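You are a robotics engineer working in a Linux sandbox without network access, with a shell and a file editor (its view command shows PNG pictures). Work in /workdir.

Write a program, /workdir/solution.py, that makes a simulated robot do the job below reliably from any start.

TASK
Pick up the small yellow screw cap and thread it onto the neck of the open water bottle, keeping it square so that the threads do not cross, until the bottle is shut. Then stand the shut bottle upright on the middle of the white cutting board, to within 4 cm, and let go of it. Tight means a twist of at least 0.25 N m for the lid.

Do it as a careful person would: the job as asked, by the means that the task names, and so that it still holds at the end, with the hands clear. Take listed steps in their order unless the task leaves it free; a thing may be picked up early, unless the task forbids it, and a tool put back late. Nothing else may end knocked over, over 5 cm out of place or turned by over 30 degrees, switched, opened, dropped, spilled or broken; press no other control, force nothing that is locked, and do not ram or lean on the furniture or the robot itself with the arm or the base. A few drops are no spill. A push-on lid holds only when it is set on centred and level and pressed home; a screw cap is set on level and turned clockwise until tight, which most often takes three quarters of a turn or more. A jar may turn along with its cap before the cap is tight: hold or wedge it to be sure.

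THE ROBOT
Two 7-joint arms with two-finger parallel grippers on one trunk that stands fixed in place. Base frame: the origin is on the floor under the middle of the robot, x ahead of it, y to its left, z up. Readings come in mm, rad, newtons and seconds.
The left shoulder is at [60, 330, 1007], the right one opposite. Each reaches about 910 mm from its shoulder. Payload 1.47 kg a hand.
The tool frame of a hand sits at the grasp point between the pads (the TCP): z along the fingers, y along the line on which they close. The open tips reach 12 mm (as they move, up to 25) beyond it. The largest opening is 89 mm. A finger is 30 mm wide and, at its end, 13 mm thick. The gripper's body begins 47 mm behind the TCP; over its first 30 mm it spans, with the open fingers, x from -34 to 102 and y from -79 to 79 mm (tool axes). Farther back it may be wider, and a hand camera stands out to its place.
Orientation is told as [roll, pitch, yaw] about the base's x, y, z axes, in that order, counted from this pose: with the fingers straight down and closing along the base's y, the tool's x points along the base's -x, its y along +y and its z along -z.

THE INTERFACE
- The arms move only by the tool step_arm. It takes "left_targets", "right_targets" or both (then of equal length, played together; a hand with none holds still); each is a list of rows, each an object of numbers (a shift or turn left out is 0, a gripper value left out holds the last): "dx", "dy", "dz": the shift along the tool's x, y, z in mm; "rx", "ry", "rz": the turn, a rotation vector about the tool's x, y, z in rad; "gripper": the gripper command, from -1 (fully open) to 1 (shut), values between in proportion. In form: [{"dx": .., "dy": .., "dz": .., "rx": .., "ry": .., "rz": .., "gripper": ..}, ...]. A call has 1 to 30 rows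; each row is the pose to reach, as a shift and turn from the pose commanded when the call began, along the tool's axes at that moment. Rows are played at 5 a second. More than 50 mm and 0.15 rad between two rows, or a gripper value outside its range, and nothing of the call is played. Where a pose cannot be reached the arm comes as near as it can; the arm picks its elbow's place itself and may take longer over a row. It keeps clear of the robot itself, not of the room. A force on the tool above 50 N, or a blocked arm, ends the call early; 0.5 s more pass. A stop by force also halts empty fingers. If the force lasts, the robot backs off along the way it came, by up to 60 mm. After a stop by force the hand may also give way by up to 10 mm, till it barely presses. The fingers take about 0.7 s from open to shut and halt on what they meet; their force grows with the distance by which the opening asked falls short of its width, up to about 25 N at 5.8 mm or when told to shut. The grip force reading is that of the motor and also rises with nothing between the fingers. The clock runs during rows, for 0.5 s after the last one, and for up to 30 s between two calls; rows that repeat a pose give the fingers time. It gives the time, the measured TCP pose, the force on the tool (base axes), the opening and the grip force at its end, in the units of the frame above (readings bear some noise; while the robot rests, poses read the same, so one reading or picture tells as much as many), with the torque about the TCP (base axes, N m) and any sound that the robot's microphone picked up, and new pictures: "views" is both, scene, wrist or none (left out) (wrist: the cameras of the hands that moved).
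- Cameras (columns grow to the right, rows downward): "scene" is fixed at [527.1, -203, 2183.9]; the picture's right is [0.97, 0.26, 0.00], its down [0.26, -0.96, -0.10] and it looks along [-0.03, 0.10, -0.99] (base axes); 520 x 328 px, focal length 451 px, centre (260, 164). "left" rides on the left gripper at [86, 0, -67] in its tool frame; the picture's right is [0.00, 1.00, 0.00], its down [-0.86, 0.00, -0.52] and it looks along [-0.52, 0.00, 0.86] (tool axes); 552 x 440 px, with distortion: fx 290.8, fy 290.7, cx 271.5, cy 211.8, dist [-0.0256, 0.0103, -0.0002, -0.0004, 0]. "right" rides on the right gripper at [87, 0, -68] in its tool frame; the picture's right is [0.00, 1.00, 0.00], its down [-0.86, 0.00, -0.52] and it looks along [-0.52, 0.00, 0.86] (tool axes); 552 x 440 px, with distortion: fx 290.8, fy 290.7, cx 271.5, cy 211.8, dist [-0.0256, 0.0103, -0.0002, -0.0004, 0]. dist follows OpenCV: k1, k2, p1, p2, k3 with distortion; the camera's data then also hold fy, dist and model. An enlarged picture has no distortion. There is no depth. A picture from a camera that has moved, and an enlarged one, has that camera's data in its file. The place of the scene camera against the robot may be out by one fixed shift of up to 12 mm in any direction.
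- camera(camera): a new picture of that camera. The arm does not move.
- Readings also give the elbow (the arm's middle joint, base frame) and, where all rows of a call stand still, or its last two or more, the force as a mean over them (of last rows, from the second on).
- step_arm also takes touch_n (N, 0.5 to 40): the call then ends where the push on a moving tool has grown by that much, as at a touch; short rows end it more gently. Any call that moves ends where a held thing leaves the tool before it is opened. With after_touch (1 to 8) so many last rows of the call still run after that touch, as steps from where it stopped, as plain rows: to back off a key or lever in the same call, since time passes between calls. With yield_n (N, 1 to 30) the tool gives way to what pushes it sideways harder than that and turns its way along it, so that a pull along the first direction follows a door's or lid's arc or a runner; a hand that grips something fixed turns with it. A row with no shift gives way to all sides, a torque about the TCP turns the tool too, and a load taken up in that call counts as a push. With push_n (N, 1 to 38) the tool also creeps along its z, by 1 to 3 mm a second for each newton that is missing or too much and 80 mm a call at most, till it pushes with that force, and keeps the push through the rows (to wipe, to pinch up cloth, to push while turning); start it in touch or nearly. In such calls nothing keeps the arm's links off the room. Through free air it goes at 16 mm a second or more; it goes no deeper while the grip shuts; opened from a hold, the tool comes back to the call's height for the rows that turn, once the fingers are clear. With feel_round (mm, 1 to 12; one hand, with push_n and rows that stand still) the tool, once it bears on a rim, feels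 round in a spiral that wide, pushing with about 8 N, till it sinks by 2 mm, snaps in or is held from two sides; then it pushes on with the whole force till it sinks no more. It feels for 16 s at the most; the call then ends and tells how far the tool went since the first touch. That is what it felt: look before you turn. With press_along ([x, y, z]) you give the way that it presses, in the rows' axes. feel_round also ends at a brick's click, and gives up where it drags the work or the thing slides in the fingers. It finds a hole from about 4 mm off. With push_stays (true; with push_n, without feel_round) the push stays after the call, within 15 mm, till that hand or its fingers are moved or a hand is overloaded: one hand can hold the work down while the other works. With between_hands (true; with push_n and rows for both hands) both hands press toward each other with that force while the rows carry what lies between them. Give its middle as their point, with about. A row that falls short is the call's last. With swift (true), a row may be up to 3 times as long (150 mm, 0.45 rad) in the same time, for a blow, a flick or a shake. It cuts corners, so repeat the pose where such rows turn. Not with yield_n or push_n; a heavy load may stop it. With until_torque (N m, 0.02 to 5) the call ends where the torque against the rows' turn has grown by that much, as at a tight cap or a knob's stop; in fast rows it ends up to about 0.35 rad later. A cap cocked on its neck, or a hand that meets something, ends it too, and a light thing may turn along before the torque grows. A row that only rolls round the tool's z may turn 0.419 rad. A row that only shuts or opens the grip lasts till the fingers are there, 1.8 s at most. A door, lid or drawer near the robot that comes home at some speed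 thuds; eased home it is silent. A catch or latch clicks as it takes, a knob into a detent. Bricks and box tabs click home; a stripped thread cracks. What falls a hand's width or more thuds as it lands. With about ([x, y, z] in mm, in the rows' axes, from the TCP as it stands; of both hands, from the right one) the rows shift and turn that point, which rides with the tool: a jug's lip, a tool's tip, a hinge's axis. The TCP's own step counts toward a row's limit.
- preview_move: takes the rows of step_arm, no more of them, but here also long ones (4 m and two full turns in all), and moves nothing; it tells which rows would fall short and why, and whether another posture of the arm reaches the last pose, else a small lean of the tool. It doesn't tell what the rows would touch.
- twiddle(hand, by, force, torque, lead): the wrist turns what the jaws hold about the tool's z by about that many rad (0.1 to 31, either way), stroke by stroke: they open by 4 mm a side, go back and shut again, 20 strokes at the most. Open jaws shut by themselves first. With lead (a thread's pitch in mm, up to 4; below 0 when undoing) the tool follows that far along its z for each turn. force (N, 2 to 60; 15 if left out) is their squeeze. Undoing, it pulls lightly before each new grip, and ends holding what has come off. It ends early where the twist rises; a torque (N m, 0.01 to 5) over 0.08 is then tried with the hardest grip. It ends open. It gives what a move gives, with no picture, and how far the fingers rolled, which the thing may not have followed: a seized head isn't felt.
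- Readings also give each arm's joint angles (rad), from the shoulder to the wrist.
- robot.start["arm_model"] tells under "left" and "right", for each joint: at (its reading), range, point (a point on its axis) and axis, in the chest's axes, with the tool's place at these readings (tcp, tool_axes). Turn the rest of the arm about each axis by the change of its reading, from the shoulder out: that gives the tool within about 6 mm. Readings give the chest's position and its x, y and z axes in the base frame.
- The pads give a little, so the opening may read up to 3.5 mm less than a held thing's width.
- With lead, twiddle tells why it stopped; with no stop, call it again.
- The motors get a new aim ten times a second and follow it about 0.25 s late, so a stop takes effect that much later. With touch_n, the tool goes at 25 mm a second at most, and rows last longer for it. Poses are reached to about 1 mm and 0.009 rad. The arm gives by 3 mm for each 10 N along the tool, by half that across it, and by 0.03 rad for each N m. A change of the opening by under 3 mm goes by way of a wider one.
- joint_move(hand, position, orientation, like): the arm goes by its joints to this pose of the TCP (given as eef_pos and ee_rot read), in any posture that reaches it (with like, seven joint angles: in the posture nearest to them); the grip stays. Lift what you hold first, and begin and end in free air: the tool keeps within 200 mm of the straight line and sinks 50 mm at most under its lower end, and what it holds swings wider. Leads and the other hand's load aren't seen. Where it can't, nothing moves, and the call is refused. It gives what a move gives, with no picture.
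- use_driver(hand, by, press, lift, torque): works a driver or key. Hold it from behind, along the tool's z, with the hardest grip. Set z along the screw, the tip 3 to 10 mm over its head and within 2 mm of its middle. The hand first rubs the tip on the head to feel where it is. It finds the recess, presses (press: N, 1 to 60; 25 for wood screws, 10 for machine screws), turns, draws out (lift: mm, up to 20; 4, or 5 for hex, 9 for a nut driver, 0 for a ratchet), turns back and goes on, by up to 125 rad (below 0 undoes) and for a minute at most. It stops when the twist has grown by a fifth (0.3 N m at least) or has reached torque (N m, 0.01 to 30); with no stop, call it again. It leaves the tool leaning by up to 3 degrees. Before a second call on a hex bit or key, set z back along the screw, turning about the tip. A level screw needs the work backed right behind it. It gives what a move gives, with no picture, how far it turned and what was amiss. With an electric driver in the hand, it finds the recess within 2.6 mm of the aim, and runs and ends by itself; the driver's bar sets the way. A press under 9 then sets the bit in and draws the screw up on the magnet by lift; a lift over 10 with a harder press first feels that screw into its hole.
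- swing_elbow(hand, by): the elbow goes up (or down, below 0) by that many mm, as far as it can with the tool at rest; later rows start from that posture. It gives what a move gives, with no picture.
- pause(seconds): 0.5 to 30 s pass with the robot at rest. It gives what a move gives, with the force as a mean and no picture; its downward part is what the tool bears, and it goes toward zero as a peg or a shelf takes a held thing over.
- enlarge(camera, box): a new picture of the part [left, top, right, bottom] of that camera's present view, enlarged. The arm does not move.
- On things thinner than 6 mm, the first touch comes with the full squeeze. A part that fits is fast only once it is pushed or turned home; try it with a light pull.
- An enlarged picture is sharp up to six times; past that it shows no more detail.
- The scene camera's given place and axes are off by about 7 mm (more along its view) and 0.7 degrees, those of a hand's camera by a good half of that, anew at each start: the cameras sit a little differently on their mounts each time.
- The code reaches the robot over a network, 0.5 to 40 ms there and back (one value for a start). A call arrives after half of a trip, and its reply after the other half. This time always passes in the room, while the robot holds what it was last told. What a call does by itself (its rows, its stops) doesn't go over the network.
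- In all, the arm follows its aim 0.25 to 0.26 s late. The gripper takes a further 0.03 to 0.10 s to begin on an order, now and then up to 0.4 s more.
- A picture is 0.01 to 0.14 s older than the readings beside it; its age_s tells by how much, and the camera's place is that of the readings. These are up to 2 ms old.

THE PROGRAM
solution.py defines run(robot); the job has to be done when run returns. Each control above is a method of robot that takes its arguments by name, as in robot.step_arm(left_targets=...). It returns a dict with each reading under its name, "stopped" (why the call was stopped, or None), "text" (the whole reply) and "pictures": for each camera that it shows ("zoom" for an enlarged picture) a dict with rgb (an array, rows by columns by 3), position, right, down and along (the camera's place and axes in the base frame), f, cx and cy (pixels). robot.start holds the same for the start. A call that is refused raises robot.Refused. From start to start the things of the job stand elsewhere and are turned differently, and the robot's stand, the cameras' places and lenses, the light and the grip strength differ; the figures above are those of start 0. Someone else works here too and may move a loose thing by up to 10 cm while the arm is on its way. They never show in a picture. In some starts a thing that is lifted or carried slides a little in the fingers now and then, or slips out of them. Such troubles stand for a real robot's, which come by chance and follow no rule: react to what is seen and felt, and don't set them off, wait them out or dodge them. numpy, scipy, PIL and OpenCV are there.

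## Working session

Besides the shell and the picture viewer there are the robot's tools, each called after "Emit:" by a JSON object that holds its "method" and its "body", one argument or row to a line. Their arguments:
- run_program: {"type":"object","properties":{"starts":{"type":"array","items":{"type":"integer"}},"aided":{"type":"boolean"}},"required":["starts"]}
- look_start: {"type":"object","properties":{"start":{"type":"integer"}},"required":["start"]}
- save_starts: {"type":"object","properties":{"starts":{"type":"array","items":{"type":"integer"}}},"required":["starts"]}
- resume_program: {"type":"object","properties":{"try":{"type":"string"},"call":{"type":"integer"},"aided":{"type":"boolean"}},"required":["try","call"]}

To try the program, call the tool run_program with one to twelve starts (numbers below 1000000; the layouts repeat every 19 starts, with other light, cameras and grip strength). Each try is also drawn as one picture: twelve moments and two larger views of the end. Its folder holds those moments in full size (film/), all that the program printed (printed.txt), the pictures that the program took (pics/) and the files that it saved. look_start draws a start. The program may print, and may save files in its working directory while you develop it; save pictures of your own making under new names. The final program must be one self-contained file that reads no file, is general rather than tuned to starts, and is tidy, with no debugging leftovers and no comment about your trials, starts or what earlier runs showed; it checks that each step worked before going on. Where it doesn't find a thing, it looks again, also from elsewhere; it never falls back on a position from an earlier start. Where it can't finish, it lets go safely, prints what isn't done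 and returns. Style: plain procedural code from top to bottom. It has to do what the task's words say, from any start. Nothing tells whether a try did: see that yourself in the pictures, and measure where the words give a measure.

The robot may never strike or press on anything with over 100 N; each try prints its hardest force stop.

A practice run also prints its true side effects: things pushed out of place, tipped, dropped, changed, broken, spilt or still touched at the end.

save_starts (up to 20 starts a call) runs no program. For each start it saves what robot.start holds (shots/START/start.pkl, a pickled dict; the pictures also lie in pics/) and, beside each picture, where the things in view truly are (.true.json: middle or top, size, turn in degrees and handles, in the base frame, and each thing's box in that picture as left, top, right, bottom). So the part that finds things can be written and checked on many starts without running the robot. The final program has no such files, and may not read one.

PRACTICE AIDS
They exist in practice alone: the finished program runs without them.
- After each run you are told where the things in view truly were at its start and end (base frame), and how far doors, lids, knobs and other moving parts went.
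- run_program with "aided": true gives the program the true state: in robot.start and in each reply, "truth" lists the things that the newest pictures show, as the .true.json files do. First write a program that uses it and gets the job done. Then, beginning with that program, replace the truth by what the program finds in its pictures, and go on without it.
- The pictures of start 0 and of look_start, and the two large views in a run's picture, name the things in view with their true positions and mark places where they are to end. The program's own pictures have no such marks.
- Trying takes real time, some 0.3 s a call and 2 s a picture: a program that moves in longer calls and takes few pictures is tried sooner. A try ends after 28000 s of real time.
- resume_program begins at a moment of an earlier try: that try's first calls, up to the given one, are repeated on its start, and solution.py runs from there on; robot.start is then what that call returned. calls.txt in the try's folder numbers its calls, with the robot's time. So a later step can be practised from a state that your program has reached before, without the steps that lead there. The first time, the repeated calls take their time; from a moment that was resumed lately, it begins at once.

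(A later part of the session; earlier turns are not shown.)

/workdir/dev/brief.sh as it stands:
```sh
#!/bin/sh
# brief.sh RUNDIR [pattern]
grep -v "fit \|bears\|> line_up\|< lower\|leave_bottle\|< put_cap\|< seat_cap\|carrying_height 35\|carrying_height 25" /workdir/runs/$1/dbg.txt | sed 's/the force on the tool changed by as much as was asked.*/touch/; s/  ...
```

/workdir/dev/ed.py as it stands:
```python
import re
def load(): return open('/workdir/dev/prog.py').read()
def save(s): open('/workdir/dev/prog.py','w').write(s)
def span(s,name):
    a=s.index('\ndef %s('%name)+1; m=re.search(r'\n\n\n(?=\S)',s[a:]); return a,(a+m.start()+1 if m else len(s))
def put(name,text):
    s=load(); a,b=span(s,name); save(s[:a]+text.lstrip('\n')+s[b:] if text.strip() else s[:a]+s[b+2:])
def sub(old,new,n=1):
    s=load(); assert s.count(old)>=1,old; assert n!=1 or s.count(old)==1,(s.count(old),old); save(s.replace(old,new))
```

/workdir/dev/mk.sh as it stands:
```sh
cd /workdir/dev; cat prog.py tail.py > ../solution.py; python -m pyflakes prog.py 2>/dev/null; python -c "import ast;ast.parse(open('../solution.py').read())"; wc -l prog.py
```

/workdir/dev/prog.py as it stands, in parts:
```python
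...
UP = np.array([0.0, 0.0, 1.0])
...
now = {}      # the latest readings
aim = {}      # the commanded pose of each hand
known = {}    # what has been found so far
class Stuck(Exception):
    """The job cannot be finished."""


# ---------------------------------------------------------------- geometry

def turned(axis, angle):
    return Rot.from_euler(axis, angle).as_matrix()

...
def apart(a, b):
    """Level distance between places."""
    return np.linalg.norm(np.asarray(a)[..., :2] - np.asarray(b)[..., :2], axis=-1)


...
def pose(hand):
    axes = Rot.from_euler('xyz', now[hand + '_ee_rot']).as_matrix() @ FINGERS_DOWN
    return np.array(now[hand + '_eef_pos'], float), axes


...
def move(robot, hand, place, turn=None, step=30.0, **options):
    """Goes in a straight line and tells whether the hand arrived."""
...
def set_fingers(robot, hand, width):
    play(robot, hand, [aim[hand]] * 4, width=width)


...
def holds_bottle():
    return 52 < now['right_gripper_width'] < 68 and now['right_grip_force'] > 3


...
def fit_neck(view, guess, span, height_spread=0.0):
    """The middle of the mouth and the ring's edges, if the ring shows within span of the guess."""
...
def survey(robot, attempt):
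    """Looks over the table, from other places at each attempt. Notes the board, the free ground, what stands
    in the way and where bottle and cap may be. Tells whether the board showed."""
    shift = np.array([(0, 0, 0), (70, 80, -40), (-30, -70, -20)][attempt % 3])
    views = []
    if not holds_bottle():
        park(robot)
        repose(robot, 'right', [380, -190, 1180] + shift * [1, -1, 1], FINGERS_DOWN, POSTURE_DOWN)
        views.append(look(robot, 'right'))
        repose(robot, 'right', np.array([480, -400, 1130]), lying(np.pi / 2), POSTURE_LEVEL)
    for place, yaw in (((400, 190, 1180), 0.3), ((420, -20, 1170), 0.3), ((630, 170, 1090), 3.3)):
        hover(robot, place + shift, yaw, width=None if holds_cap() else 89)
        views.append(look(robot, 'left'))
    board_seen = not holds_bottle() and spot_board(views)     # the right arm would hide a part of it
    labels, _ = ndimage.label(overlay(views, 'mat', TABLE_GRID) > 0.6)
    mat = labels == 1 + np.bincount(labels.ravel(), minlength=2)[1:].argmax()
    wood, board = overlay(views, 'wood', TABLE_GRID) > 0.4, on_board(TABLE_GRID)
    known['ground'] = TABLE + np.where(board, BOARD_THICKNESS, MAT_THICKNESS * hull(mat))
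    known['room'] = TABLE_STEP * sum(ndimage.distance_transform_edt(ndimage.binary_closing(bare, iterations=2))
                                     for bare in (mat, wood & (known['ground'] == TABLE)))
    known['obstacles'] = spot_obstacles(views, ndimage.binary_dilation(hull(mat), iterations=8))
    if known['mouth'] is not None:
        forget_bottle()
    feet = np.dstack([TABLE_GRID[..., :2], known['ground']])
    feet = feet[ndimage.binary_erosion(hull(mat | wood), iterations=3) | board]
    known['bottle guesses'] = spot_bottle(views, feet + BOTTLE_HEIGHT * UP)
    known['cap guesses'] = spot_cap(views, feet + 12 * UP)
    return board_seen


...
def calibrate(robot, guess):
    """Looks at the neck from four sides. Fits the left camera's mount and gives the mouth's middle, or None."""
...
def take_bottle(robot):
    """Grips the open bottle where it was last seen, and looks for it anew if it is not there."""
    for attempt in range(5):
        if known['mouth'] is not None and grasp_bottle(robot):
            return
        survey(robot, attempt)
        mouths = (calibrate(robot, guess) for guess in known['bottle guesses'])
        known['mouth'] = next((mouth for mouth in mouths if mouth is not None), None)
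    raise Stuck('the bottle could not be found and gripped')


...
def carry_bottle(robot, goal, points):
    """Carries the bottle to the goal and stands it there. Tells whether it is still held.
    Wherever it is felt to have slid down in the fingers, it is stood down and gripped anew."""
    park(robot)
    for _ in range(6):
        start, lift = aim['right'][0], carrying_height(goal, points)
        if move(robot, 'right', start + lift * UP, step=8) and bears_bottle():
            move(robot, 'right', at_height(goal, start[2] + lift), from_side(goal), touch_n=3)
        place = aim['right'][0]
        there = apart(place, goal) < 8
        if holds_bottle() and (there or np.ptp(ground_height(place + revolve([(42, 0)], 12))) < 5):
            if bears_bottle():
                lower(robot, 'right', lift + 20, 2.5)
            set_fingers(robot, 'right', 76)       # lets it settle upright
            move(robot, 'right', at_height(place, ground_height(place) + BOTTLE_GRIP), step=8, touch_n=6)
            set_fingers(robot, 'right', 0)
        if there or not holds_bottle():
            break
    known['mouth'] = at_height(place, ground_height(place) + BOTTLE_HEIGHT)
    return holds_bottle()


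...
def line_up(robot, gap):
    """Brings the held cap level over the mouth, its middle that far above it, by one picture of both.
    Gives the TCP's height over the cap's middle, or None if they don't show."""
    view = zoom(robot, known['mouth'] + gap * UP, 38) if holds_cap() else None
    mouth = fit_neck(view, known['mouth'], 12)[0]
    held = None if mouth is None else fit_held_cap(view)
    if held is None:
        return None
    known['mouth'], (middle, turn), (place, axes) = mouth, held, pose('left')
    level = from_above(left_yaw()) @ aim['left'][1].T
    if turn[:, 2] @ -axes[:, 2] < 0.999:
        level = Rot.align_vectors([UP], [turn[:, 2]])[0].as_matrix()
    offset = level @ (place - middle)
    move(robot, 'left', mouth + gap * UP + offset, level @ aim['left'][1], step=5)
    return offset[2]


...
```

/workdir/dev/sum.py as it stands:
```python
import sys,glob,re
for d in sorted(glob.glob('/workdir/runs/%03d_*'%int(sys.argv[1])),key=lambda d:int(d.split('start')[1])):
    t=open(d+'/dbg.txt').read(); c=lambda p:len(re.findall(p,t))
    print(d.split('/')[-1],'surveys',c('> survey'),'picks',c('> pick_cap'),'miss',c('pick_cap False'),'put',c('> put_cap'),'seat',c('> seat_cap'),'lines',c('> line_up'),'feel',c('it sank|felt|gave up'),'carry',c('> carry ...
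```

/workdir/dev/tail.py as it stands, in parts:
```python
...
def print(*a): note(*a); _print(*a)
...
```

Emit:
{"method": "run_program", "body": {
  "starts": [150,151,152,153,154,155,156,157,158,159,160,161],
  "aided": true
}}

```text
start 150: the program ran to its end; ended at 221 s after 91 calls; force stops 0; side effects: none; picture: runs/033_start150/film.png
truly, at the start (base frame, mm): water bottle middle [502.0, 221.0, 848.0], turned 108.0 degrees; board top [705.0, -207.0, 751.0], turned -180.0 degrees
truly, at the end (base frame, mm): water bottle middle [707.0, -210.0, 857.0], turned 85.0 degrees; part-peeled melon middle [734.0, 205.0, 794.0], turned 157.0 degrees; lid middle [707.0, -210.0, 961.0], turned 141.0 degrees; tool rest middle [741.0, 21.0, 761.0], turned -179.0 degrees; data lead plug middle [656.0, 395.0, 745.0], turned -179.0 degrees; power lead plug middle [673.0, 418.0, 745.0], turned 157.0 degrees; red lead middle [635.0, 430.0, 745.0]; lead sleeve middle [595.0, 433.0, 745.0], turned -177.0 degrees
The bottle is shut and stands on the middle of the board.

start 151: the program ran to its end; ended at 218 s after 94 calls; force stops 0; side effects: none; picture: runs/033_start151/film.png
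truly, at the start (base frame, mm): water bottle middle [479.0, 137.0, 848.0], turned 66.0 degrees; board top [630.0, -200.0, 752.0], turned -90.0 degrees
truly, at the end (base frame, mm): water bottle middle [629.0, -200.0, 858.0], turned 61.0 degrees; board top [630.0, -200.0, 752.0], turned -90.0 degrees; lid middle [629.0, -201.0, 962.0], turned 37.0 degrees; part-peeled melon middle [734.0, 205.0, 794.0], turned 157.0 degrees; tool rest middle [741.0, 21.0, 761.0], turned -179.0 degrees; data lead plug middle [656.0, 395.0, 745.0], turned -179.0 degrees; power lead plug middle [673.0, 418.0, 745.0], turned 157.0 degrees; red lead middle [635.0, 430.0, 745.0]; lead sleeve middle [595.0, 433.0, 745.0], turned -177.0 degrees
The bottle is shut and stands on the middle of the board.

start 152: the program ran to its end; ended at 224 s after 90 calls; force stops 0; side effects: none; picture: runs/033_start152/film.png
truly, at the start (base frame, mm): water bottle middle [432.0, -178.0, 846.0], turned 11.0 degrees; board top [741.0, -221.0, 751.0], turned -5.0 degrees; lid middle [650.0, 100.0, 748.0], turned -180.0 degrees
truly, at the end (base frame, mm): water bottle middle [733.0, -223.0, 857.0], turned -12.0 degrees; part-peeled melon middle [784.0, 155.0, 794.0], turned 157.0 degrees; lid middle [733.0, -223.0, 961.0], turned 153.0 degrees; data lead plug middle [706.0, 345.0, 745.0], turned -179.0 degrees; lead sleeve middle [645.0, 383.0, 745.0], turned -177.0 degrees; red lead middle [685.0, 380.0, 745.0]; power lead plug middle [723.0, 368.0, 745.0], turned 157.0 degrees; tool rest middle [791.0, -28.0, 761.0], turned -179.0 degrees
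The bottle is shut and stands on the middle of the board.

start 153: the program ran to its end; ended at 221 s after 91 calls; force stops 0; side effects: none; picture: runs/033_start153/film.png
truly, at the start (base frame, mm): water bottle middle [365.0, 97.0, 846.0], turned 60.0 degrees; board top [674.0, -243.0, 751.0], turned 0.0 degrees; lid middle [600.0, 150.0, 748.0], turned -180.0 degrees
truly, at the end (base frame, mm): water bottle middle [673.0, -242.0, 857.0], turned 29.0 degrees; board top [674.0, -243.0, 751.0], turned 0.0 degrees; lid middle [673.0, -242.0, 961.0], turned 140.0 degrees; part-peeled melon middle [734.0, 205.0, 794.0], turned 157.0 degrees; tool rest middle [741.0, 22.0, 761.0], turned -179.0 degrees; data lead plug middle [656.0, 395.0, 745.0], turned -179.0 degrees; power lead plug middle [673.0, 418.0, 745.0], turned 157.0 degrees; red lead middle [635.0, 430.0, 745.0]; lead sleeve middle [595.0, 433.0, 745.0], turned -177.0 degrees
The bottle is shut and stands on the middle of the board.

start 154: the program ran to its end; ended at 230 s after 93 calls; force stops 0; side effects: none; picture: runs/033_start154/film.png
truly, at the start (base frame, mm): water bottle middle [468.0, 145.0, 848.0], turned -97.0 degrees; board top [734.0, -250.0, 751.0], turned 165.0 degrees; lid middle [550.0, 100.0, 748.0], turned 180.0 degrees; lead sleeve middle [545.0, 383.0, 745.0], turned -177.0 degrees; part-peeled melon middle [684.0, 155.0, 794.0], turned 157.0 degrees; data lead plug middle [606.0, 345.0, 745.0], turned -179.0 degrees; red lead middle [585.0, 380.0, 745.0]; power lead plug middle [623.0, 368.0, 745.0], turned 157.0 degrees
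truly, at the end (base frame, mm): water bottle middle [728.0, -248.0, 857.0], turned -128.0 degrees; board top [734.0, -250.0, 751.0], turned 165.0 degrees; part-peeled melon middle [684.0, 155.0, 794.0], turned 157.0 degrees; lid middle [728.0, -248.0, 961.0], turned 132.0 degrees; data lead plug middle [606.0, 345.0, 745.0], turned -179.0 degrees; tool rest middle [691.0, -29.0, 761.0], turned -179.0 degrees; power lead plug middle [623.0, 368.0, 745.0], turned 157.0 degrees; red lead middle [585.0, 380.0, 745.0]; lead sleeve middle [545.0, 383.0, 745.0], turned -177.0 degrees
The bottle is shut and stands on the middle of the board.

start 155: the program ran to its end; ended at 227 s after 91 calls; force stops 0; side effects: none; picture: runs/033_start155/film.png
truly, at the start (base frame, mm): water bottle middle [446.0, -193.0, 846.0], turned -164.0 degrees; board top [630.0, -250.0, 752.0], turned -90.0 degrees; plastic board middle [630.0, -250.0, 746.0], turned -90.0 degrees
truly, at the end (base frame, mm): water bottle middle [633.0, -247.0, 858.0], turned -175.0 degrees; board top [630.0, -250.0, 752.0], turned -90.0 degrees; lid middle [633.0, -248.0, 962.0], turned 152.0 degrees; part-peeled melon middle [734.0, 155.0, 794.0], turned 157.0 degrees; data lead plug middle [656.0, 345.0, 745.0], turned -179.0 degrees; power lead plug middle [673.0, 368.0, 745.0], turned 157.0 degrees; red lead middle [635.0, 380.0, 745.0]; tool rest middle [741.0, -29.0, 761.0], turned -179.0 degrees; lead sleeve middle [595.0, 383.0, 745.0], turned -177.0 degrees; plastic board middle [630.0, -250.0, 746.0], turned -90.0 degrees
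The bottle is shut and stands on the middle of the board.

start 156: the program ran to its end; ended at 262 s after 114 calls; force stops 0; side effects: none; picture: runs/033_start156/film.png
truly, at the start (base frame, mm): water bottle middle [466.0, 245.0, 848.0], turned 103.0 degrees; board top [720.0, -169.0, 751.0], turned 180.0 degrees
truly, at the end (base frame, mm): water bottle middle [720.0, -162.0, 857.0], turned 84.0 degrees; board top [720.0, -169.0, 751.0], turned 180.0 degrees; part-peeled melon middle [734.0, 205.0, 794.0], turned 157.0 degrees; lid middle [720.0, -162.0, 961.0], turned 140.0 degrees; tool rest middle [741.0, 21.0, 761.0], turned -179.0 degrees; data lead plug middle [656.0, 395.0, 745.0], turned -179.0 degrees; power lead plug middle [673.0, 418.0, 745.0], turned 157.0 degrees; red lead middle [635.0, 430.0, 745.0]; lead sleeve middle [595.0, 433.0, 745.0], turned -177.0 degrees
The bottle is shut and stands on the middle of the board.

start 157: the program ran to its end; ended at 221 s after 95 calls; force stops 0; side effects: none; picture: runs/033_start157/film.png
truly, at the start (base frame, mm): water bottle middle [498.0, 76.0, 848.0], turned 150.0 degrees; board top [689.0, -255.0, 751.0], turned -179.0 degrees; lid middle [600.0, 100.0, 748.0], turned 180.0 degrees
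truly, at the end (base frame, mm): water bottle middle [692.0, -252.0, 857.0], turned 131.0 degrees; lid middle [692.0, -252.0, 961.0], turned 143.0 degrees; part-peeled melon middle [734.0, 155.0, 794.0], turned 157.0 degrees; data lead plug middle [656.0, 345.0, 745.0], turned -179.0 degrees; power lead plug middle [673.0, 368.0, 745.0], turned 157.0 degrees; red lead middle [635.0, 380.0, 745.0]; lead sleeve middle [595.0, 383.0, 745.0], turned -177.0 degrees; tool rest middle [741.0, -29.0, 761.0], turned -179.0 degrees
The bottle is shut and stands on the middle of the board.

start 158: the program ran to its end; ended at 217 s after 89 calls; force stops 0; side effects: none; picture: runs/033_start158/film.png
truly, at the start (base frame, mm): water bottle middle [542.0, 179.0, 848.0], turned 8.0 degrees; board top [539.0, -265.0, 751.0], turned -175.0 degrees
truly, at the end (base frame, mm): water bottle middle [540.0, -260.0, 857.0], turned 12.0 degrees; board top [539.0, -265.0, 751.0], turned -175.0 degrees; lid middle [540.0, -260.0, 961.0], turned 170.0 degrees; part-peeled melon middle [734.0, 155.0, 794.0], turned 157.0 degrees; data lead plug middle [656.0, 345.0, 745.0], turned -179.0 degrees; power lead plug middle [673.0, 368.0, 745.0], turned 157.0 degrees; red lead middle [635.0, 380.0, 745.0]; lead sleeve middle [595.0, 383.0, 745.0], turned -177.0 degrees; tool rest middle [741.0, -29.0, 761.0], turned -179.0 degrees; plastic board middle [539.0, -265.0, 745.0], turned -175.0 degrees
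The bottle is shut and stands on the middle of the board.

start 159: the program ran to its end; ended at 415 s after 163 calls; force stops 0; side effects: none; picture: runs/033_start159/film.png
truly, at the start (base frame, mm): water bottle middle [501.0, 118.0, 848.0], turned -14.0 degrees; board top [701.0, -168.0, 751.0], turned 161.0 degrees
truly, at the end (base frame, mm): water bottle middle [700.0, -160.0, 857.0], turned -35.0 degrees; board top [701.0, -168.0, 751.0], turned 161.0 degrees; part-peeled melon middle [784.0, 255.0, 794.0], turned 157.0 degrees; lid middle [700.0, -160.0, 961.0], turned 123.0 degrees; tool rest middle [791.0, 71.0, 761.0], turned -179.0 degrees; data lead plug middle [706.0, 445.0, 745.0], turned -179.0 degrees
The bottle is shut and stands on the middle of the board.

start 160: the program ran to its end; ended at 218 s after 94 calls; force stops 0; side effects: none; picture: runs/033_start160/film.png
truly, at the start (base frame, mm): water bottle middle [576.0, 149.0, 848.0], turned 8.0 degrees; board top [672.0, -171.0, 751.0], turned 166.0 degrees
truly, at the end (base frame, mm): water bottle middle [668.0, -169.0, 857.0], turned -1.0 degrees; board top [672.0, -171.0, 751.0], turned 166.0 degrees; lid middle [668.0, -169.0, 961.0], turned -18.0 degrees; part-peeled melon middle [784.0, 255.0, 794.0], turned 157.0 degrees; tool rest middle [791.0, 72.0, 761.0], turned -179.0 degrees; data lead plug middle [706.0, 445.0, 745.0], turned -179.0 degrees
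The bottle is shut and stands on the middle of the board.

start 161: the program ran to its end; ended at 212 s after 89 calls; force stops 0; side effects: none; picture: runs/033_start161/film.png
truly, at the start (base frame, mm): water bottle middle [426.0, -59.0, 846.0], turned -15.0 degrees; board top [630.0, -200.0, 752.0], turned -90.0 degrees
truly, at the end (base frame, mm): water bottle middle [628.0, -194.0, 858.0], turned -25.0 degrees; board top [630.0, -200.0, 752.0], turned -90.0 degrees; lid middle [628.0, -194.0, 962.0], turned 29.0 degrees; part-peeled melon middle [734.0, 205.0, 794.0], turned 157.0 degrees; tool rest middle [741.0, 21.0, 761.0], turned -179.0 degrees; data lead plug middle [656.0, 395.0, 745.0], turned -179.0 degrees; power lead plug middle [673.0, 418.0, 745.0], turned 157.0 degrees; red lead middle [635.0, 430.0, 745.0]; lead sleeve middle [595.0, 433.0, 745.0], turned -177.0 degrees
The bottle is shut and stands on the middle of the board.
```

```bash
cd /workdir; python dev/sum.py 33 | cut -c1-130; for s in 156 159; do echo == $s; sh dev/brief.sh 033_start$s 170 | awk '/> fetch_cap/{p=1} p{print}' | grep -v "cap_patch\|line_up [0-9]\|< survey\|< make_room\|< fetch_cap\|< take_b\|^ board\|> examine" | grep -v "true. lid.*\(9[5-8][0-9].\] tilt [012]$\)" | head -50 | cut -c1-135; done
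```

```text
033_start150 surveys 2 picks 1 miss 0 put 0 seat 1 lines 3 feel 0 carry 2 legs 2 grasp 1 short 0 left tool 0 | The bottle is shut 
033_start151 surveys 2 picks 1 miss 0 put 0 seat 1 lines 3 feel 0 carry 2 legs 2 grasp 1 short 0 left tool 0 | The bottle is shut 
033_start152 surveys 2 picks 1 miss 0 put 0 seat 1 lines 3 feel 0 carry 2 legs 2 grasp 1 short 0 left tool 0 | The bottle is shut 
033_start153 surveys 2 picks 1 miss 0 put 0 seat 1 lines 3 feel 0 carry 2 legs 2 grasp 1 short 0 left tool 0 | The bottle is shut 
033_start154 surveys 2 picks 1 miss 0 put 0 seat 1 lines 3 feel 1 carry 2 legs 2 grasp 1 short 0 left tool 0 | The bottle is shut 
033_start155 surveys 2 picks 1 miss 0 put 0 seat 1 lines 3 feel 1 carry 2 legs 2 grasp 1 short 0 left tool 0 | The bottle is shut 
033_start156 surveys 2 picks 1 miss 0 put 0 seat 1 lines 3 feel 0 carry 3 legs 4 grasp 2 short 0 left tool 0 | The bottle is shut 
033_start157 surveys 2 picks 1 miss 0 put 0 seat 1 lines 4 feel 0 carry 2 legs 3 grasp 1 short 0 left tool 0 | The bottle is shut 
033_start158 surveys 2 picks 1 miss 0 put 0 seat 1 lines 3 feel 0 carry 2 legs 2 grasp 1 short 0 left tool 0 | The bottle is shut 
033_start159 surveys 3 picks 5 miss 0 put 3 seat 2 lines 4 feel 0 carry 1 legs 1 grasp 1 short 0 left tool 2 | The bottle is shut 
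033_start160 surveys 2 picks 1 miss 0 put 0 seat 1 lines 3 feel 0 carry 2 legs 2 grasp 1 short 0 left tool 0 | The bottle is shut 
033_start161 surveys 2 picks 1 miss 0 put 0 seat 1 lines 3 feel 0 carry 2 legs 2 grasp 1 short 0 left tool 0 | The bottle is shut 
== 156
 > fetch_cap (([600. 144. 754.], [456. 236. 754.], [540. 400. 754.], [444. 276. 754.])) t66
 < examine_cap ([600.47 149.6 748.4 ], [0. 0. 1.])
 > make_room ([600.47 149.6 748.4 ], <function fetch_cap.<locals>.<lambda> at) t68
 > carry_bottle ([540. 40. 742.], arr(1632, 3)) t68
 [true] water bottle [481. 205. 849.] tilt 0
 #39 step_arm right [481.7, 204.1, 862.4] w 62.2 F [-0.4, 0.2, -0.3] stopped in row 2 (right hand): touch
 < carry_bottle False
 > take_bottle () t90
 > grasp_bottle () t90
 < grasp_bottle True
 > carry_bottle ([540. 40. 742.], arr(1632, 3)) t112
 [true] water bottle [483. 212. 849.] tilt 1
 [true] water bottle [481. 215. 872.] tilt 1
 [true] water bottle [540. 51. 873.] tilt 1
 [true] water bottle [539. 51. 850.] tilt 1
 #64 step_arm right [539.6, 39.5, 837.1] w 59.2 F [0.0, 0.6, -4.3] stopped in row 3 (right hand): touch
 [true] water bottle [540. 49. 848.] tilt 0
 < carry_bottle True
 > pick_cap ([600.47 149.6 748.4 ], 4.55, 0.00, (0, 0, 20.00)) t141
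 < pick_cap True
 > seat_cap (2.60) t163
 #83 step_arm left [539.1, 48.7, 973.4] w 31.6 F [-0.1, 0.4, 1.1] stopped in row 11 (left hand): touch
 < cap_rise -0.61
 > tighten_cap (-0.61) t178
 #89 twiddle left [539.7, 49.8, 972.2] w 47.5 F [-0.6, -0.4, 0.4] the twist at the wrist rose to the torque asked for ['fingers rolled:
 < cap_rise -3.73
 < tighten_cap True
 > carry_bottle ([ 716. -172. 751.], arr(1624, 3)) t209
 < carrying_height 34.00
 [true] water bottle [540. 49. 882.] tilt 0
 [true] water bottle [ 720. -163. 883.] tilt 0
 [true] water bottle [ 720. -163. 857.] tilt 0
 #96 step_arm right [716.7, -171.4, 846.0] w 58.8 F [0.5, 0.6, -2.5] stopped in row 19 (right hand): touch
 < carry_bottle True
 > survey (0) t243
 The bottle is shut and stands on the middle of the board.
 end t 262.4
== 159
 > fetch_cap (([648. 200. 754.], [496. 136. 754.], [612. 284. 754.], [640. 320. 754.])) t64
 < examine_cap ([649.08 199.81 748.4 ], [0. 0. 1.])
 > pick_cap ([649.08 199.81 748.4 ], 1.15, 0.00, (0, 0, 20.00)) t69
 < pick_cap True
 > seat_cap (2.60) t90
 [true] lid [681. 99. 748.] tilt 180
 #43 step_arm left [591.8, 168.4, 1004.6] w 0.0 F [-0.7, -0.3, 0.3] stopped in row 7 (left hand): the held thing left the tool; the com
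 < line_up None
 < cap_rise None
 > fetch_cap (()) t98
 > survey (0) t98
 < examine_cap ([681.28 99.94 748.4 ], [-0. -0. -1.])
 > pick_cap ([681.28 99.94 748.4 ], 4.75, -0.44, (3, 0, 25)) t123
 [true] lid [680. 139. 830.] tilt 180
 [true] lid [680. 138. 981.] tilt 180
 < pick_cap True
 > put_cap (1.13, (3, 0, 25)) t152
 [true] lid [515. 305. 748.] tilt 180
 #70 step_arm left [501.7, 318.5, 1004.6] w 0.1 F [-0.7, 3.0, -0.5] stopped in row 2 (left hand): the held thing left the tool; the com
 < examine_cap ([514.63 303.88 748.4 ], [-0. -0. -1.])
 > pick_cap ([514.63 303.88 748.4 ], 0.35, -0.44, (3, 0, 25)) t169
 [true] lid [478. 290. 829.] tilt 179
 [true] lid [478. 291. 981.] tilt 178
 < pick_cap True
 > put_cap (1.13, (3, 0, 25)) t199
 [true] lid [505. 314. 981.] tilt 154
 [true] lid [519. 299. 917.] tilt 89
 [true] lid [522. 300. 771.] tilt 89
 [true] lid [520. 300. 758.] tilt 89
 #89 step_arm left [502.8, 315.8, 766.2] w 30.9 F [0.1, -0.3, 0.6] stopped in row 10 (left hand): touch
 < examine_cap ([520.63 301.03 757.8 ], [ 0.75 -0.66 -0. ])
 > pick_cap ([520.63 301.03 757.8 ], 2.42, -0.44, (-11, 0, 21.30)) t229
 [true] lid [549. 276. 837.] tilt 90
 [true] lid [549. 276. 989.] tilt 90
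 < pick_cap True
 > put_cap (1.13, (-11, 0, 21.30)) t255
 [true] lid [500. 317. 983.] tilt 65
 [true] lid [519. 299. 919.] tilt 1
 [true] lid [521. 300. 769.] tilt 1
 [true] lid [520. 301. 749.] tilt 1
 #110 step_arm left [508.9, 310.7, 768.3] w 31.4 F [-0.7, 0.9, 0.9] stopped in row 16 (left hand): touch
 < examine_cap ([519.79 301.32 748.4 ], [0. 0. 1.])
 > pick_cap ([519.79 301.32 748.4 ], 0.35, 0.00, (0, 0, 20.00)) t282
 < pick_cap True
 > seat_cap (2.60) t310
 #132 step_arm left [499.9, 117.5, 973.4] w 31.0 F [0.2, -0.9, 0.7] stopped in row 11 (left hand): touch
 < cap_rise -0.25
 > tighten_cap (-0.25) t326
 #138 twiddle left [499.7, 118.3, 972.6] w 47.3 F [0.0, 0.1, 0.4] the twist at the wrist rose to the torque asked for ['fingers rolled:
 < cap_rise -3.35
```

```bash
cd /workdir; python - <<'EOF'
import glob,re
seen={}
for f in sorted(glob.glob('runs/0*/dbg.txt')):
    t=open(f).read(); s=int(f.split('start')[1].split('/')[0]); r=int(f[5:8])
    if r<15: continue
    cs=re.findall(r'> carry_bottle \(\[(.*?)\](.*?)< carry_bottle (\w+)',t,re.S)
    d=[('B' if float(c[0].split()[2])>750 else 'w')+('' if c[2]=='True' else '!')+('*'*(c[1].count('carrying_height')-1)) for c in cs]
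    seen.setdefault(s,[]).append((r,' '.join(d),t.count('left the tool')))
print(len(seen))
for s in sorted(seen):
    v=[x for x in seen[s] if '!' in x[1] or '*' in x[1] or x[2]]
    if v: print(s,v)
EOF
```

```text
74
3 [(16, '', 2)]
6 [(23, 'B*', 0)]
10 [(16, '', 2)]
100 [(24, 'w w B', 5)]
101 [(24, 'w B*', 0)]
103 [(24, 'w* B', 2)]
104 [(24, 'B', 5)]
107 [(25, 'w B* B*', 2)]
108 [(25, 'w w w B', 3)]
113 [(25, 'w w* B*', 0)]
115 [(25, 'w B', 3)]
117 [(25, 'w w B', 2), (26, 'w w* B', 2)]
118 [(26, 'w w B*', 2)]
119 [(26, 'w w', 1)]
123 [(26, 'w*', 0)]
125 [(26, 'w w B', 2)]
141 [(30, 'w!* B', 0)]
145 [(31, 'w', 3)]
146 [(31, 'w', 4)]
148 [(31, 'w', 5), (32, 'w! w! w B', 0)]
149 [(31, 'w!*', 2), (32, 'w! B', 0)]
156 [(33, 'w! w* B', 0)]
157 [(33, 'w* B', 0)]
159 [(33, 'B', 2)]
```

```bash
cd /workdir; for r in 023_start6 024_start101 025_start107 025_start113 026_start118; do echo == $r; awk '/> carry_bottle \(\[.*75[12]\.\]/{p=1} p{print} /< carry_bottle/{p=0}' runs/$r/dbg.txt | grep "true. water\|#\|bears\|> carry" | sed 's/the force on the tool changed.*//; s/  */ /g' | cut -c1-120 | head -9; done; cat > /tmp/t1.py <<'EOF'


def run(robot):
    now.update(robot.start); aim.update(left=pose('left'), right=pose('right'))
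    def rep(): print(now['t'], now['right_gripper_width'], now['right_grip_force'], now['right_ft_force'], now['right_eef_pos'], now['stopped'])
    rep()
    set_fingers(robot, 'right', 0); rep()
    set_fingers(robot, 'right', 0); rep()
    move(robot, 'right', aim['right'][0] + 25 * UP, step=8); rep()
EOF
cat dev/prog.py /tmp/t1.py > solution.py
```

```text
== 023_start6
 > carry_bottle ([ 532. -272. 751.], arr(1756, 3)) t167
 bears [-0.7, -0.6, -4.5] 58.9
 [true] water bottle [454. 212. 849.] tilt 0
 #3 step_arm right [453.7, 211.2, 872.9] w 58.9 F [-0.3, -1.0, -0.7] stopped in row 1 (right hand): 
 bears [-0.3, -1.0, -0.7] 58.9
 [true] water bottle [453. 213. 882.] tilt 1
 bears [0.3, -0.3, -3.6] 58.8
 [true] water bottle [ 534. -274. 866.] tilt 4
 bears [0.1, -0.2, -4.4] 58.8
== 024_start101
 > carry_bottle ([ 544. -264. 751.], arr(1646, 3)) t469
 bears [2.4, -0.1, 2.5] 59.7
 bears [2.4, -0.1, 2.5] 59.7
 [true] water bottle [445. 197. 848.] tilt 0
 [true] water bottle [442. 198. 849.] tilt 1
 [true] water bottle [439. 199. 882.] tilt 1
 bears [-0.2, 0.3, -4.1] 58.9
 [true] water bottle [ 546. -264. 881.] tilt 0
 bears [0.3, 0.8, -4.3] 58.9
== 025_start107
 > carry_bottle ([ 628. -136. 751.], arr(1520, 3)) t420
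 [true] water bottle [540. 47. 849.] tilt 0
 bears [0.1, 0.7, 2.3] 59.4
 [true] water bottle [541. 46. 871.] tilt 0
 bears [0.0, -0.4, -4.0] 59.4
 [true] water bottle [ 630. -131. 875.] tilt 0
 bears [-0.4, -0.1, -3.7] 59.4
 [true] water bottle [ 629. -131. 859.] tilt 0
 #176 step_arm right [628.3, -136.7, 874.5] w 59.4 F [0.8, -0.2, -3.0] stopped in row 12 (right hand): 
== 025_start113
 > carry_bottle ([ 628. -200. 751.], arr(1710, 3)) t408
 [true] water bottle [460. 49. 849.] tilt 0
 bears [3.3, -0.9, 2.0] 59.3
 bears [3.3, -0.9, 2.0] 59.3
 [true] water bottle [460. 51. 867.] tilt 1
 bears [-1.0, -0.4, -3.0] 59.7
 [true] water bottle [ 629. -190. 868.] tilt 0
 bears [-0.1, 0.1, -4.0] 59.3
 [true] water bottle [ 630. -190. 858.] tilt 0
== 026_start118
 > carry_bottle ([ 720. -172. 751.], arr(1725, 3)) t467
 [true] water bottle [460. 44. 856.] tilt 0
 bears [-0.4, -0.2, -3.6] 58.8
 [true] water bottle [537. -18. 857.] tilt 1
 #184 step_arm right [536.8, -22.9, 871.8] w 58.8 F [0.5, -0.7, -1.4] stopped in row 4 (right hand): 
 [true] water bottle [537. -18. 892.] tilt 1
 bears [1.3, 1.1, -4.2] 58.8
 [true] water bottle [ 722. -167. 891.] tilt 1
 bears [-0.3, 0.3, -3.9] 58.8
```

Emit:
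{"method": "resume_program", "body": {
  "try": "033_start156",
  "call": 39,
  "aided": true
}}

```text
start 156: the program ran to its end; ended at 85 s after 3 calls; force stops 0; side effects: bottle is still touched; picture: runs/034_start156/film.png
truly, at the start (base frame, mm): water bottle middle [466.0, 245.0, 848.0], turned 103.0 degrees; board top [720.0, -169.0, 751.0], turned 180.0 degrees
truly, at the end (base frame, mm): water bottle middle [468.0, 242.0, 873.0], turned 105.0 degrees; board top [720.0, -169.0, 751.0], turned 180.0 degrees; lid middle [600.0, 150.0, 748.0], turned 180.0 degrees; lead sleeve middle [595.0, 433.0, 745.0], turned -177.0 degrees; data lead plug middle [656.0, 395.0, 745.0], turned -179.0 degrees; part-peeled melon middle [734.0, 205.0, 794.0], turned 157.0 degrees; red lead middle [635.0, 430.0, 745.0]; power lead plug middle [673.0, 418.0, 745.0], turned 157.0 degrees; data lead middle [586.0, 531.0, 744.0]; tool rest middle [741.0, 21.0, 761.0], turned -179.0 degrees; power lead middle [607.0, 570.0, 745.0]
80.7 58.6 28.2 [-0.3, -1.4, 0.0] [468.2, 238.5, 863.0] stopped in row 1 (right hand): the force on the tool changed by as much as was asked; the commanded pose now lies on the row's line, as far along as the tool got
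82.1 58.6 27.2 [0.2, -3.1, 0.9] [468.0, 238.5, 863.0] None
83.4 58.6 27.8 [1.0, -1.9, -0.1] [468.0, 238.5, 863.0] None
84.9 58.6 27.7 [-0.3, -0.3, -3.7] [467.7, 238.8, 886.7] None
```

```bash
cd /workdir; python - <<'EOF'
import sys; sys.path.insert(0,'dev')
from ed import *
sub("""        place = aim['right'][0]
        there = apart(place, goal) < 8
""","""        if not holds_bottle():
            set_fingers(robot, 'right', 0)
        place = aim['right'][0]
        there = apart(place, goal) < 8
""")
sub("""    mouth = fit_neck(view, known['mouth'], 12)[0]
    held = None""","""    mouth = first_found(fit_neck(view, known['mouth'], span)[0] for span in (12, 20))
    held = None""")
sub("""        mouths = (calibrate(robot, guess) for guess in known['bottle guesses'])
        known['mouth'] = next((mouth for mouth in mouths if mouth is not None), None)
""","""        known['mouth'] = first_found(calibrate(robot, guess) for guess in known['bottle guesses'])
""")
sub('''    """The job cannot be finished."""

''','''    """The job cannot be finished."""


def first_found(results):
    return next((result for result in results if result is not None), None)

''')
EOF
sh dev/mk.sh; sed -n '/^def calibrate/,/^def grasp_bottle/p' dev/prog.py | head -20
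```

```text
1043 prog.py
def calibrate(robot, guess):
    """Looks at the neck from four sides. Fits the left camera's mount and gives the mouth's middle, or None."""
    sights, mouth = [], guess
    for rise, yaw in ((95, 3.5), (0, 4.6), (0, 0.4), (0, NECK_YAWS[0])):
        hover(robot, at_height(mouth, TRAVEL + rise), yaw)
        view = zoom(robot, mouth - 12 * UP, 40 if not sights else 32)
        seen, edges = fit_neck(view, at_height(mouth, guess[2]), 20, height_spread=8)
        if seen is not None:
            sights.append((view, edges))
            mouth = at_height(seen, guess[2])
        elif not sights and rise == 0:
            return None
    if len(sights) < 2:
        return None

    def gaps(x):
        return np.concatenate([misfit(dict(view, mount=x[:6]), edges, mouth + x[6:], np.eye(3))
                               for view, edges in sights])
    change = np.zeros(9)
    for scale in (3.0, 0.7, 0.15):
```

Emit:
{"method": "run_program", "body": {
  "starts": [141,148,149,156,162,163,164,165,166,167,168,169],
  "aided": true
}}

```text
start 141: the program ran to its end; ended at 238 s after 106 calls; force stops 0; side effects: none; picture: runs/035_start141/film.png
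truly, at the start (base frame, mm): water bottle middle [576.0, 149.0, 848.0], turned 8.0 degrees; board top [672.0, -171.0, 751.0], turned 166.0 degrees
truly, at the end (base frame, mm): water bottle middle [666.0, -156.0, 857.0], turned 0.0 degrees; board top [672.0, -171.0, 751.0], turned 166.0 degrees; part-peeled melon middle [784.0, 255.0, 794.0], turned 157.0 degrees; lid middle [666.0, -156.0, 961.0], turned 20.0 degrees; tool rest middle [791.0, 71.0, 761.0], turned -179.0 degrees; data lead plug middle [706.0, 445.0, 745.0], turned -179.0 degrees
The bottle is shut and stands on the middle of the board.

start 148: the program ran to its end; ended at 235 s after 98 calls; force stops 0; side effects: none; picture: runs/035_start148/film.png
truly, at the start (base frame, mm): water bottle middle [444.0, 114.0, 848.0], turned 35.0 degrees; board top [612.0, -278.0, 751.0], turned -4.0 degrees
truly, at the end (base frame, mm): water bottle middle [613.0, -267.0, 857.0], turned 36.0 degrees; board top [612.0, -278.0, 751.0], turned -4.0 degrees; lid middle [613.0, -267.0, 961.0], turned 165.0 degrees; part-peeled melon middle [684.0, 155.0, 794.0], turned 157.0 degrees; data lead plug middle [606.0, 345.0, 745.0], turned -179.0 degrees; tool rest middle [691.0, -29.0, 761.0], turned -179.0 degrees; power lead plug middle [623.0, 368.0, 745.0], turned 157.0 degrees; red lead middle [585.0, 380.0, 745.0]; lead sleeve middle [545.0, 383.0, 745.0], turned -177.0 degrees; plastic board middle [612.0, -278.0, 745.0], turned -4.0 degrees
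The bottle is shut and stands on the middle of the board.

start 149: the program ran to its end; ended at 230 s after 95 calls; force stops 0; side effects: none; picture: runs/035_start149/film.png
truly, at the start (base frame, mm): water bottle middle [440.0, 260.0, 848.0], turned -64.0 degrees; board top [647.0, -211.0, 751.0], turned 163.0 degrees
truly, at the end (base frame, mm): water bottle middle [652.0, -209.0, 857.0], turned -89.0 degrees; board top [647.0, -211.0, 751.0], turned 163.0 degrees; lid middle [652.0, -209.0, 961.0], turned 18.0 degrees; part-peeled melon middle [734.0, 205.0, 794.0], turned 157.0 degrees; tool rest middle [741.0, 21.0, 761.0], turned -179.0 degrees; data lead plug middle [656.0, 395.0, 745.0], turned -179.0 degrees; power lead plug middle [673.0, 418.0, 745.0], turned 157.0 degrees; red lead middle [635.0, 430.0, 745.0]; lead sleeve middle [595.0, 433.0, 745.0], turned -177.0 degrees
The bottle is shut and stands on the middle of the board.

start 156: the program ran to its end; ended at 219 s after 91 calls; force stops 0; side effects: none; picture: runs/035_start156/film.png
truly, at the start (base frame, mm): water bottle middle [466.0, 245.0, 848.0], turned 103.0 degrees; board top [720.0, -169.0, 751.0], turned 180.0 degrees
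truly, at the end (base frame, mm): water bottle middle [717.0, -170.0, 857.0], turned 83.0 degrees; board top [720.0, -169.0, 751.0], turned 180.0 degrees; part-peeled melon middle [734.0, 205.0, 794.0], turned 157.0 degrees; lid middle [717.0, -170.0, 961.0], turned 144.0 degrees; tool rest middle [741.0, 21.0, 761.0], turned -179.0 degrees; data lead plug middle [656.0, 395.0, 745.0], turned -179.0 degrees; power lead plug middle [673.0, 418.0, 745.0], turned 157.0 degrees; red lead middle [635.0, 430.0, 745.0]; lead sleeve middle [595.0, 433.0, 745.0], turned -177.0 degrees
The bottle is shut and stands on the middle of the board.

start 162: the program ran to its end; ended at 207 s after 91 calls; force stops 0; side effects: none; picture: runs/035_start162/film.png
truly, at the start (base frame, mm): water bottle middle [501.0, 115.0, 848.0], turned 103.0 degrees; board top [559.0, -225.0, 751.0], turned -170.0 degrees; lid middle [600.0, 150.0, 748.0], turned 180.0 degrees; plastic board middle [559.0, -225.0, 745.0], turned -170.0 degrees
truly, at the end (base frame, mm): water bottle middle [556.0, -225.0, 857.0], turned 104.0 degrees; board top [559.0, -225.0, 751.0], turned -170.0 degrees; lid middle [556.0, -225.0, 961.0], turned 166.0 degrees; part-peeled melon middle [734.0, 205.0, 794.0], turned 157.0 degrees; tool rest middle [741.0, 21.0, 761.0], turned -179.0 degrees; data lead plug middle [656.0, 395.0, 745.0], turned -179.0 degrees; power lead plug middle [673.0, 418.0, 745.0], turned 157.0 degrees; plastic board middle [559.0, -225.0, 745.0], turned -170.0 degrees; red lead middle [635.0, 430.0, 745.0]; lead sleeve middle [595.0, 433.0, 745.0], turned -177.0 degrees
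The bottle is shut and stands on the middle of the board.

start 163: the program ran to its end; ended at 213 s after 91 calls; force stops 0; side effects: none; picture: runs/035_start163/film.png
truly, at the start (base frame, mm): water bottle middle [481.0, 163.0, 848.0], turned 102.0 degrees; board top [506.0, -214.0, 751.0], turned 2.0 degrees
truly, at the end (base frame, mm): water bottle middle [504.0, -211.0, 857.0], turned 105.0 degrees; board top [506.0, -214.0, 751.0], turned 2.0 degrees; lid middle [504.0, -211.0, 961.0], turned -14.0 degrees; part-peeled melon middle [784.0, 205.0, 794.0], turned 157.0 degrees; tool rest middle [791.0, 22.0, 761.0], turned -179.0 degrees; data lead plug middle [706.0, 395.0, 745.0], turned -179.0 degrees; plastic board middle [506.0, -214.0, 745.0], turned 2.0 degrees; lead sleeve middle [645.0, 433.0, 745.0], turned -177.0 degrees; power lead plug middle [723.0, 418.0, 745.0], turned 157.0 degrees; red lead middle [685.0, 430.0, 745.0]
The bottle is shut and stands on the middle of the board.

start 164: the program ran to its end; ended at 230 s after 90 calls; force stops 0; side effects: none; picture: runs/035_start164/film.png
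truly, at the start (base frame, mm): water bottle middle [509.0, 244.0, 848.0], turned -72.0 degrees; board top [630.0, -200.0, 752.0], turned -90.0 degrees; plastic board middle [630.0, -200.0, 746.0], turned -90.0 degrees; lid middle [600.0, 150.0, 748.0], turned 180.0 degrees; tool rest middle [741.0, 21.0, 761.0], turned -179.0 degrees; lead sleeve middle [595.0, 433.0, 745.0], turned -177.0 degrees
truly, at the end (base frame, mm): water bottle middle [627.0, -206.0, 858.0], turned -85.0 degrees; board top [630.0, -200.0, 752.0], turned -90.0 degrees; lid middle [627.0, -207.0, 962.0], turned 152.0 degrees; part-peeled melon middle [734.0, 205.0, 794.0], turned 157.0 degrees; tool rest middle [741.0, 21.0, 761.0], turned -179.0 degrees; data lead plug middle [656.0, 395.0, 745.0], turned -179.0 degrees; power lead plug middle [673.0, 418.0, 745.0], turned 157.0 degrees; red lead middle [635.0, 430.0, 745.0]; lead sleeve middle [595.0, 433.0, 745.0], turned -177.0 degrees
The bottle is shut and stands on the middle of the board.

start 165: the program ran to its end; ended at 222 s after 90 calls; force stops 0; side effects: none; picture: runs/035_start165/film.png
truly, at the start (base frame, mm): water bottle middle [406.0, -221.0, 846.0], turned -112.0 degrees; board top [630.0, -250.0, 752.0], turned -90.0 degrees; lid middle [600.0, 100.0, 748.0], turned 180.0 degrees
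truly, at the end (base frame, mm): water bottle middle [627.0, -250.0, 858.0], turned -118.0 degrees; board top [630.0, -250.0, 752.0], turned -90.0 degrees; lid middle [627.0, -251.0, 962.0], turned 155.0 degrees; part-peeled melon middle [734.0, 155.0, 794.0], turned 157.0 degrees; data lead plug middle [656.0, 345.0, 745.0], turned -179.0 degrees; power lead plug middle [673.0, 368.0, 745.0], turned 157.0 degrees; red lead middle [635.0, 380.0, 745.0]; lead sleeve middle [595.0, 383.0, 745.0], turned -177.0 degrees; tool rest middle [741.0, -29.0, 761.0], turned -179.0 degrees; plastic board middle [630.0, -250.0, 746.0], turned -90.0 degrees
The bottle is shut and stands on the middle of the board.

start 166: the program ran to its end; ended at 197 s after 85 calls; force stops 0; side effects: none; picture: runs/035_start166/film.png
truly, at the start (base frame, mm): water bottle middle [479.0, 107.0, 848.0], turned 103.0 degrees; board top [691.0, -157.0, 751.0], turned 2.0 degrees
truly, at the end (base frame, mm): water bottle middle [692.0, -155.0, 857.0], turned 86.0 degrees; board top [691.0, -157.0, 751.0], turned 2.0 degrees; part-peeled melon middle [784.0, 255.0, 794.0], turned 157.0 degrees; lid middle [692.0, -155.0, 961.0], turned -21.0 degrees; tool rest middle [791.0, 71.0, 761.0], turned -179.0 degrees; data lead plug middle [706.0, 445.0, 745.0], turned -179.0 degrees
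The bottle is shut and stands on the middle of the board.

start 167: the program ran to its end; ended at 226 s after 92 calls; force stops 0; side effects: none; picture: runs/035_start167/film.png
truly, at the start (base frame, mm): water bottle middle [444.0, 114.0, 848.0], turned 35.0 degrees; board top [612.0, -278.0, 751.0], turned -4.0 degrees; lid middle [550.0, 100.0, 748.0], turned 180.0 degrees; part-peeled melon middle [684.0, 155.0, 794.0], turned 157.0 degrees; plastic board middle [612.0, -278.0, 745.0], turned -4.0 degrees
truly, at the end (base frame, mm): water bottle middle [608.0, -274.0, 857.0], turned 37.0 degrees; lid middle [608.0, -274.0, 961.0], turned 164.0 degrees; part-peeled melon middle [684.0, 155.0, 794.0], turned 157.0 degrees; data lead plug middle [606.0, 345.0, 745.0], turned -179.0 degrees; tool rest middle [691.0, -29.0, 761.0], turned -179.0 degrees; power lead plug middle [623.0, 368.0, 745.0], turned 157.0 degrees; red lead middle [585.0, 380.0, 745.0]; lead sleeve middle [545.0, 383.0, 745.0], turned -177.0 degrees; plastic board middle [612.0, -278.0, 745.0], turned -4.0 degrees
The bottle is shut and stands on the middle of the board.

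start 168: the program ran to its end; ended at 222 s after 92 calls; force stops 0; side effects: none; picture: runs/035_start168/film.png
truly, at the start (base frame, mm): water bottle middle [440.0, 260.0, 848.0], turned -64.0 degrees; board top [647.0, -211.0, 751.0], turned 163.0 degrees
truly, at the end (base frame, mm): water bottle middle [640.0, -209.0, 857.0], turned -77.0 degrees; board top [647.0, -211.0, 751.0], turned 163.0 degrees; lid middle [640.0, -209.0, 961.0], turned 150.0 degrees; part-peeled melon middle [734.0, 205.0, 794.0], turned 157.0 degrees; tool rest middle [741.0, 22.0, 761.0], turned -179.0 degrees; data lead plug middle [656.0, 395.0, 745.0], turned -179.0 degrees; power lead plug middle [673.0, 418.0, 745.0], turned 157.0 degrees; red lead middle [635.0, 430.0, 745.0]; lead sleeve middle [595.0, 433.0, 745.0], turned -177.0 degrees
The bottle is shut and stands on the middle of the board.

start 169: the program ran to its end; ended at 216 s after 91 calls; force stops 0; side effects: none; picture: runs/035_start169/film.png
truly, at the start (base frame, mm): water bottle middle [502.0, 221.0, 848.0], turned 108.0 degrees; board top [705.0, -207.0, 751.0], turned -180.0 degrees
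truly, at the end (base frame, mm): water bottle middle [706.0, -205.0, 857.0], turned 85.0 degrees; part-peeled melon middle [734.0, 205.0, 794.0], turned 157.0 degrees; lid middle [706.0, -205.0, 961.0], turned 141.0 degrees; tool rest middle [741.0, 22.0, 761.0], turned -179.0 degrees; data lead plug middle [656.0, 395.0, 745.0], turned -179.0 degrees; power lead plug middle [673.0, 418.0, 745.0], turned 157.0 degrees; red lead middle [635.0, 430.0, 745.0]; lead sleeve middle [595.0, 433.0, 745.0], turned -177.0 degrees
The bottle is shut and stands on the middle of the board.
```

```bash
cd /workdir; python dev/sum.py 35 | cut -c1-112; python - <<'EOF'
import glob,re,numpy as np,pickle,sys
sys.path.insert(0,'/workdir/dev')
rows=[];done=set()
for f in sorted(glob.glob('runs/0*/dbg.txt'),reverse=True):
    r=int(f[5:8]); s=int(f.split('start')[1].split('/')[0])
    if r<24 or s in done: continue
    t=open(f).read()
    if '> take_bottle' not in t: continue
    done.add(s)
    g=lambda p:np.array(re.search(p,t).group(1).split(),float)
    try:
        tb,tl,tbo=g(r'\[true\] water bottle \[(.*?)\]'),g(r'\[true\] lid \[(.*?)\]'),g(r'\[true\] board \[(.*?)\]')
        b,bo,c=g(r' bottle \(\[(.*?)\]'),g(r'  board \[(.*?)\] bottle'),g(r' cap \(\[(.*?)\]')
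    except Exception as e: print(s,e); continue
    sh=[float(x) for x in re.findall(r'fit ring .*?share (\S+)',t.split('< calibrate')[0])]
    shc=[float(x) for x in re.findall(r'fit cap .*?share (\S+)',t.split('< seat_cap')[0])] or [9]
    rows.append((s,np.hypot(*(tb-b)[:2]),np.hypot(*(tl-c)[:2]),np.hypot(*(tbo-bo)[:2]),min(sh),min(shc),t.count('calibrate None')))
R=np.array(rows); np.set_printoptions(precision=2,suppress=True,linewidth=200)
print(len(R)); print(np.percentile(R[:,1:],[0,5,50,95,100],axis=0))
print(R[(R[:,1]>15)|(R[:,2]>15)|(R[:,3]>12)|(R[:,4]<0.75)|(R[:,5]<0.55)])
EOF
```

```text
035_start141 surveys 2 picks 1 miss 0 put 0 seat 1 lines 3 feel 0 carry 2 legs 4 grasp 1 short 0 left tool 0 | T
035_start148 surveys 2 picks 1 miss 0 put 0 seat 1 lines 3 feel 0 carry 2 legs 4 grasp 1 short 0 left tool 0 | T
035_start149 surveys 2 picks 1 miss 0 put 0 seat 1 lines 3 feel 0 carry 2 legs 3 grasp 1 short 0 left tool 0 | T
035_start156 surveys 2 picks 1 miss 0 put 0 seat 1 lines 3 feel 0 carry 2 legs 2 grasp 1 short 0 left tool 0 | T
035_start162 surveys 2 picks 1 miss 0 put 0 seat 1 lines 4 feel 0 carry 2 legs 2 grasp 1 short 0 left tool 0 | T
035_start163 surveys 2 picks 1 miss 0 put 0 seat 1 lines 3 feel 0 carry 2 legs 2 grasp 1 short 0 left tool 0 | T
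035_start164 surveys 2 picks 1 miss 0 put 0 seat 1 lines 3 feel 0 carry 2 legs 2 grasp 1 short 0 left tool 0 | T
035_start165 surveys 2 picks 1 miss 0 put 0 seat 1 lines 3 feel 0 carry 2 legs 2 grasp 1 short 0 left tool 0 | T
035_start166 surveys 2 picks 1 miss 0 put 0 seat 1 lines 3 feel 0 carry 1 legs 1 grasp 1 short 0 left tool 0 | T
035_start167 surveys 2 picks 1 miss 0 put 0 seat 1 lines 3 feel 0 carry 2 legs 3 grasp 1 short 0 left tool 0 | T
035_start168 surveys 2 picks 1 miss 0 put 0 seat 1 lines 3 feel 0 carry 2 legs 2 grasp 1 short 0 left tool 0 | T
035_start169 surveys 2 picks 1 miss 0 put 0 seat 1 lines 3 feel 0 carry 2 legs 2 grasp 1 short 0 left tool 0 | T
58
[[  1.     0.     1.41   0.92   0.08   0.  ]
 [  1.41   2.     2.     0.92   0.08   0.  ]
 [  3.61   4.47   4.47   0.98   0.62   0.  ]
 [  8.69   8.25   8.74   1.     0.74   0.  ]
 [ 10.82 499.15  12.53   1.     9.     0.  ]]
[[160.     4.12  70.46   4.12   0.97   0.63   0.  ]
 [158.     3.61 499.15   5.1    0.97   0.65   0.  ]
 [134.     3.16   7.21  12.53   0.98   0.62   0.  ]
 [125.     3.16   2.83   2.83   0.95   0.1    0.  ]
 [124.     3.16   4.47   5.83   0.97   0.18   0.  ]
 [123.     6.71   2.     4.47   0.94   0.08   0.  ]
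 [122.     4.12   2.     5.     0.97   0.08   0.  ]
 [121.     2.24   4.47   4.12   0.98   0.12   0.  ]
 [120.     6.08   8.     5.1    1.     0.18   0.  ]
 [119.     2.     4.     3.16   1.     0.15   0.  ]
 [118.     3.61   4.47   4.12   0.98   0.17   0.  ]
 [117.     9.22   5.66   8.49   0.92   0.08   0.  ]
 [116.     1.     2.     2.83   0.98   0.12   0.  ]
 [111.     5.66   4.47   4.24   0.97   0.15   0.  ]
 [110.     6.     4.47   2.     0.98   0.08   0.  ]
 [115.     1.41   6.     5.39   1.     0.15   0.  ]
 [114.     4.47   2.     5.1    0.98   0.15   0.  ]
 [113.     1.41   4.47   2.     0.95   0.13   0.  ]
 [112.     6.08   4.47   4.24   0.97   0.15   0.  ]
 [109.     1.41   4.47   7.07   1.     0.13   0.  ]
 [108.     7.28   4.     2.83   0.97   0.13   0.  ]
 [107.     5.     4.47   4.47   0.98   0.12   0.  ]
 [106.     3.16   2.83   2.83   0.98   0.13   0.  ]]
```

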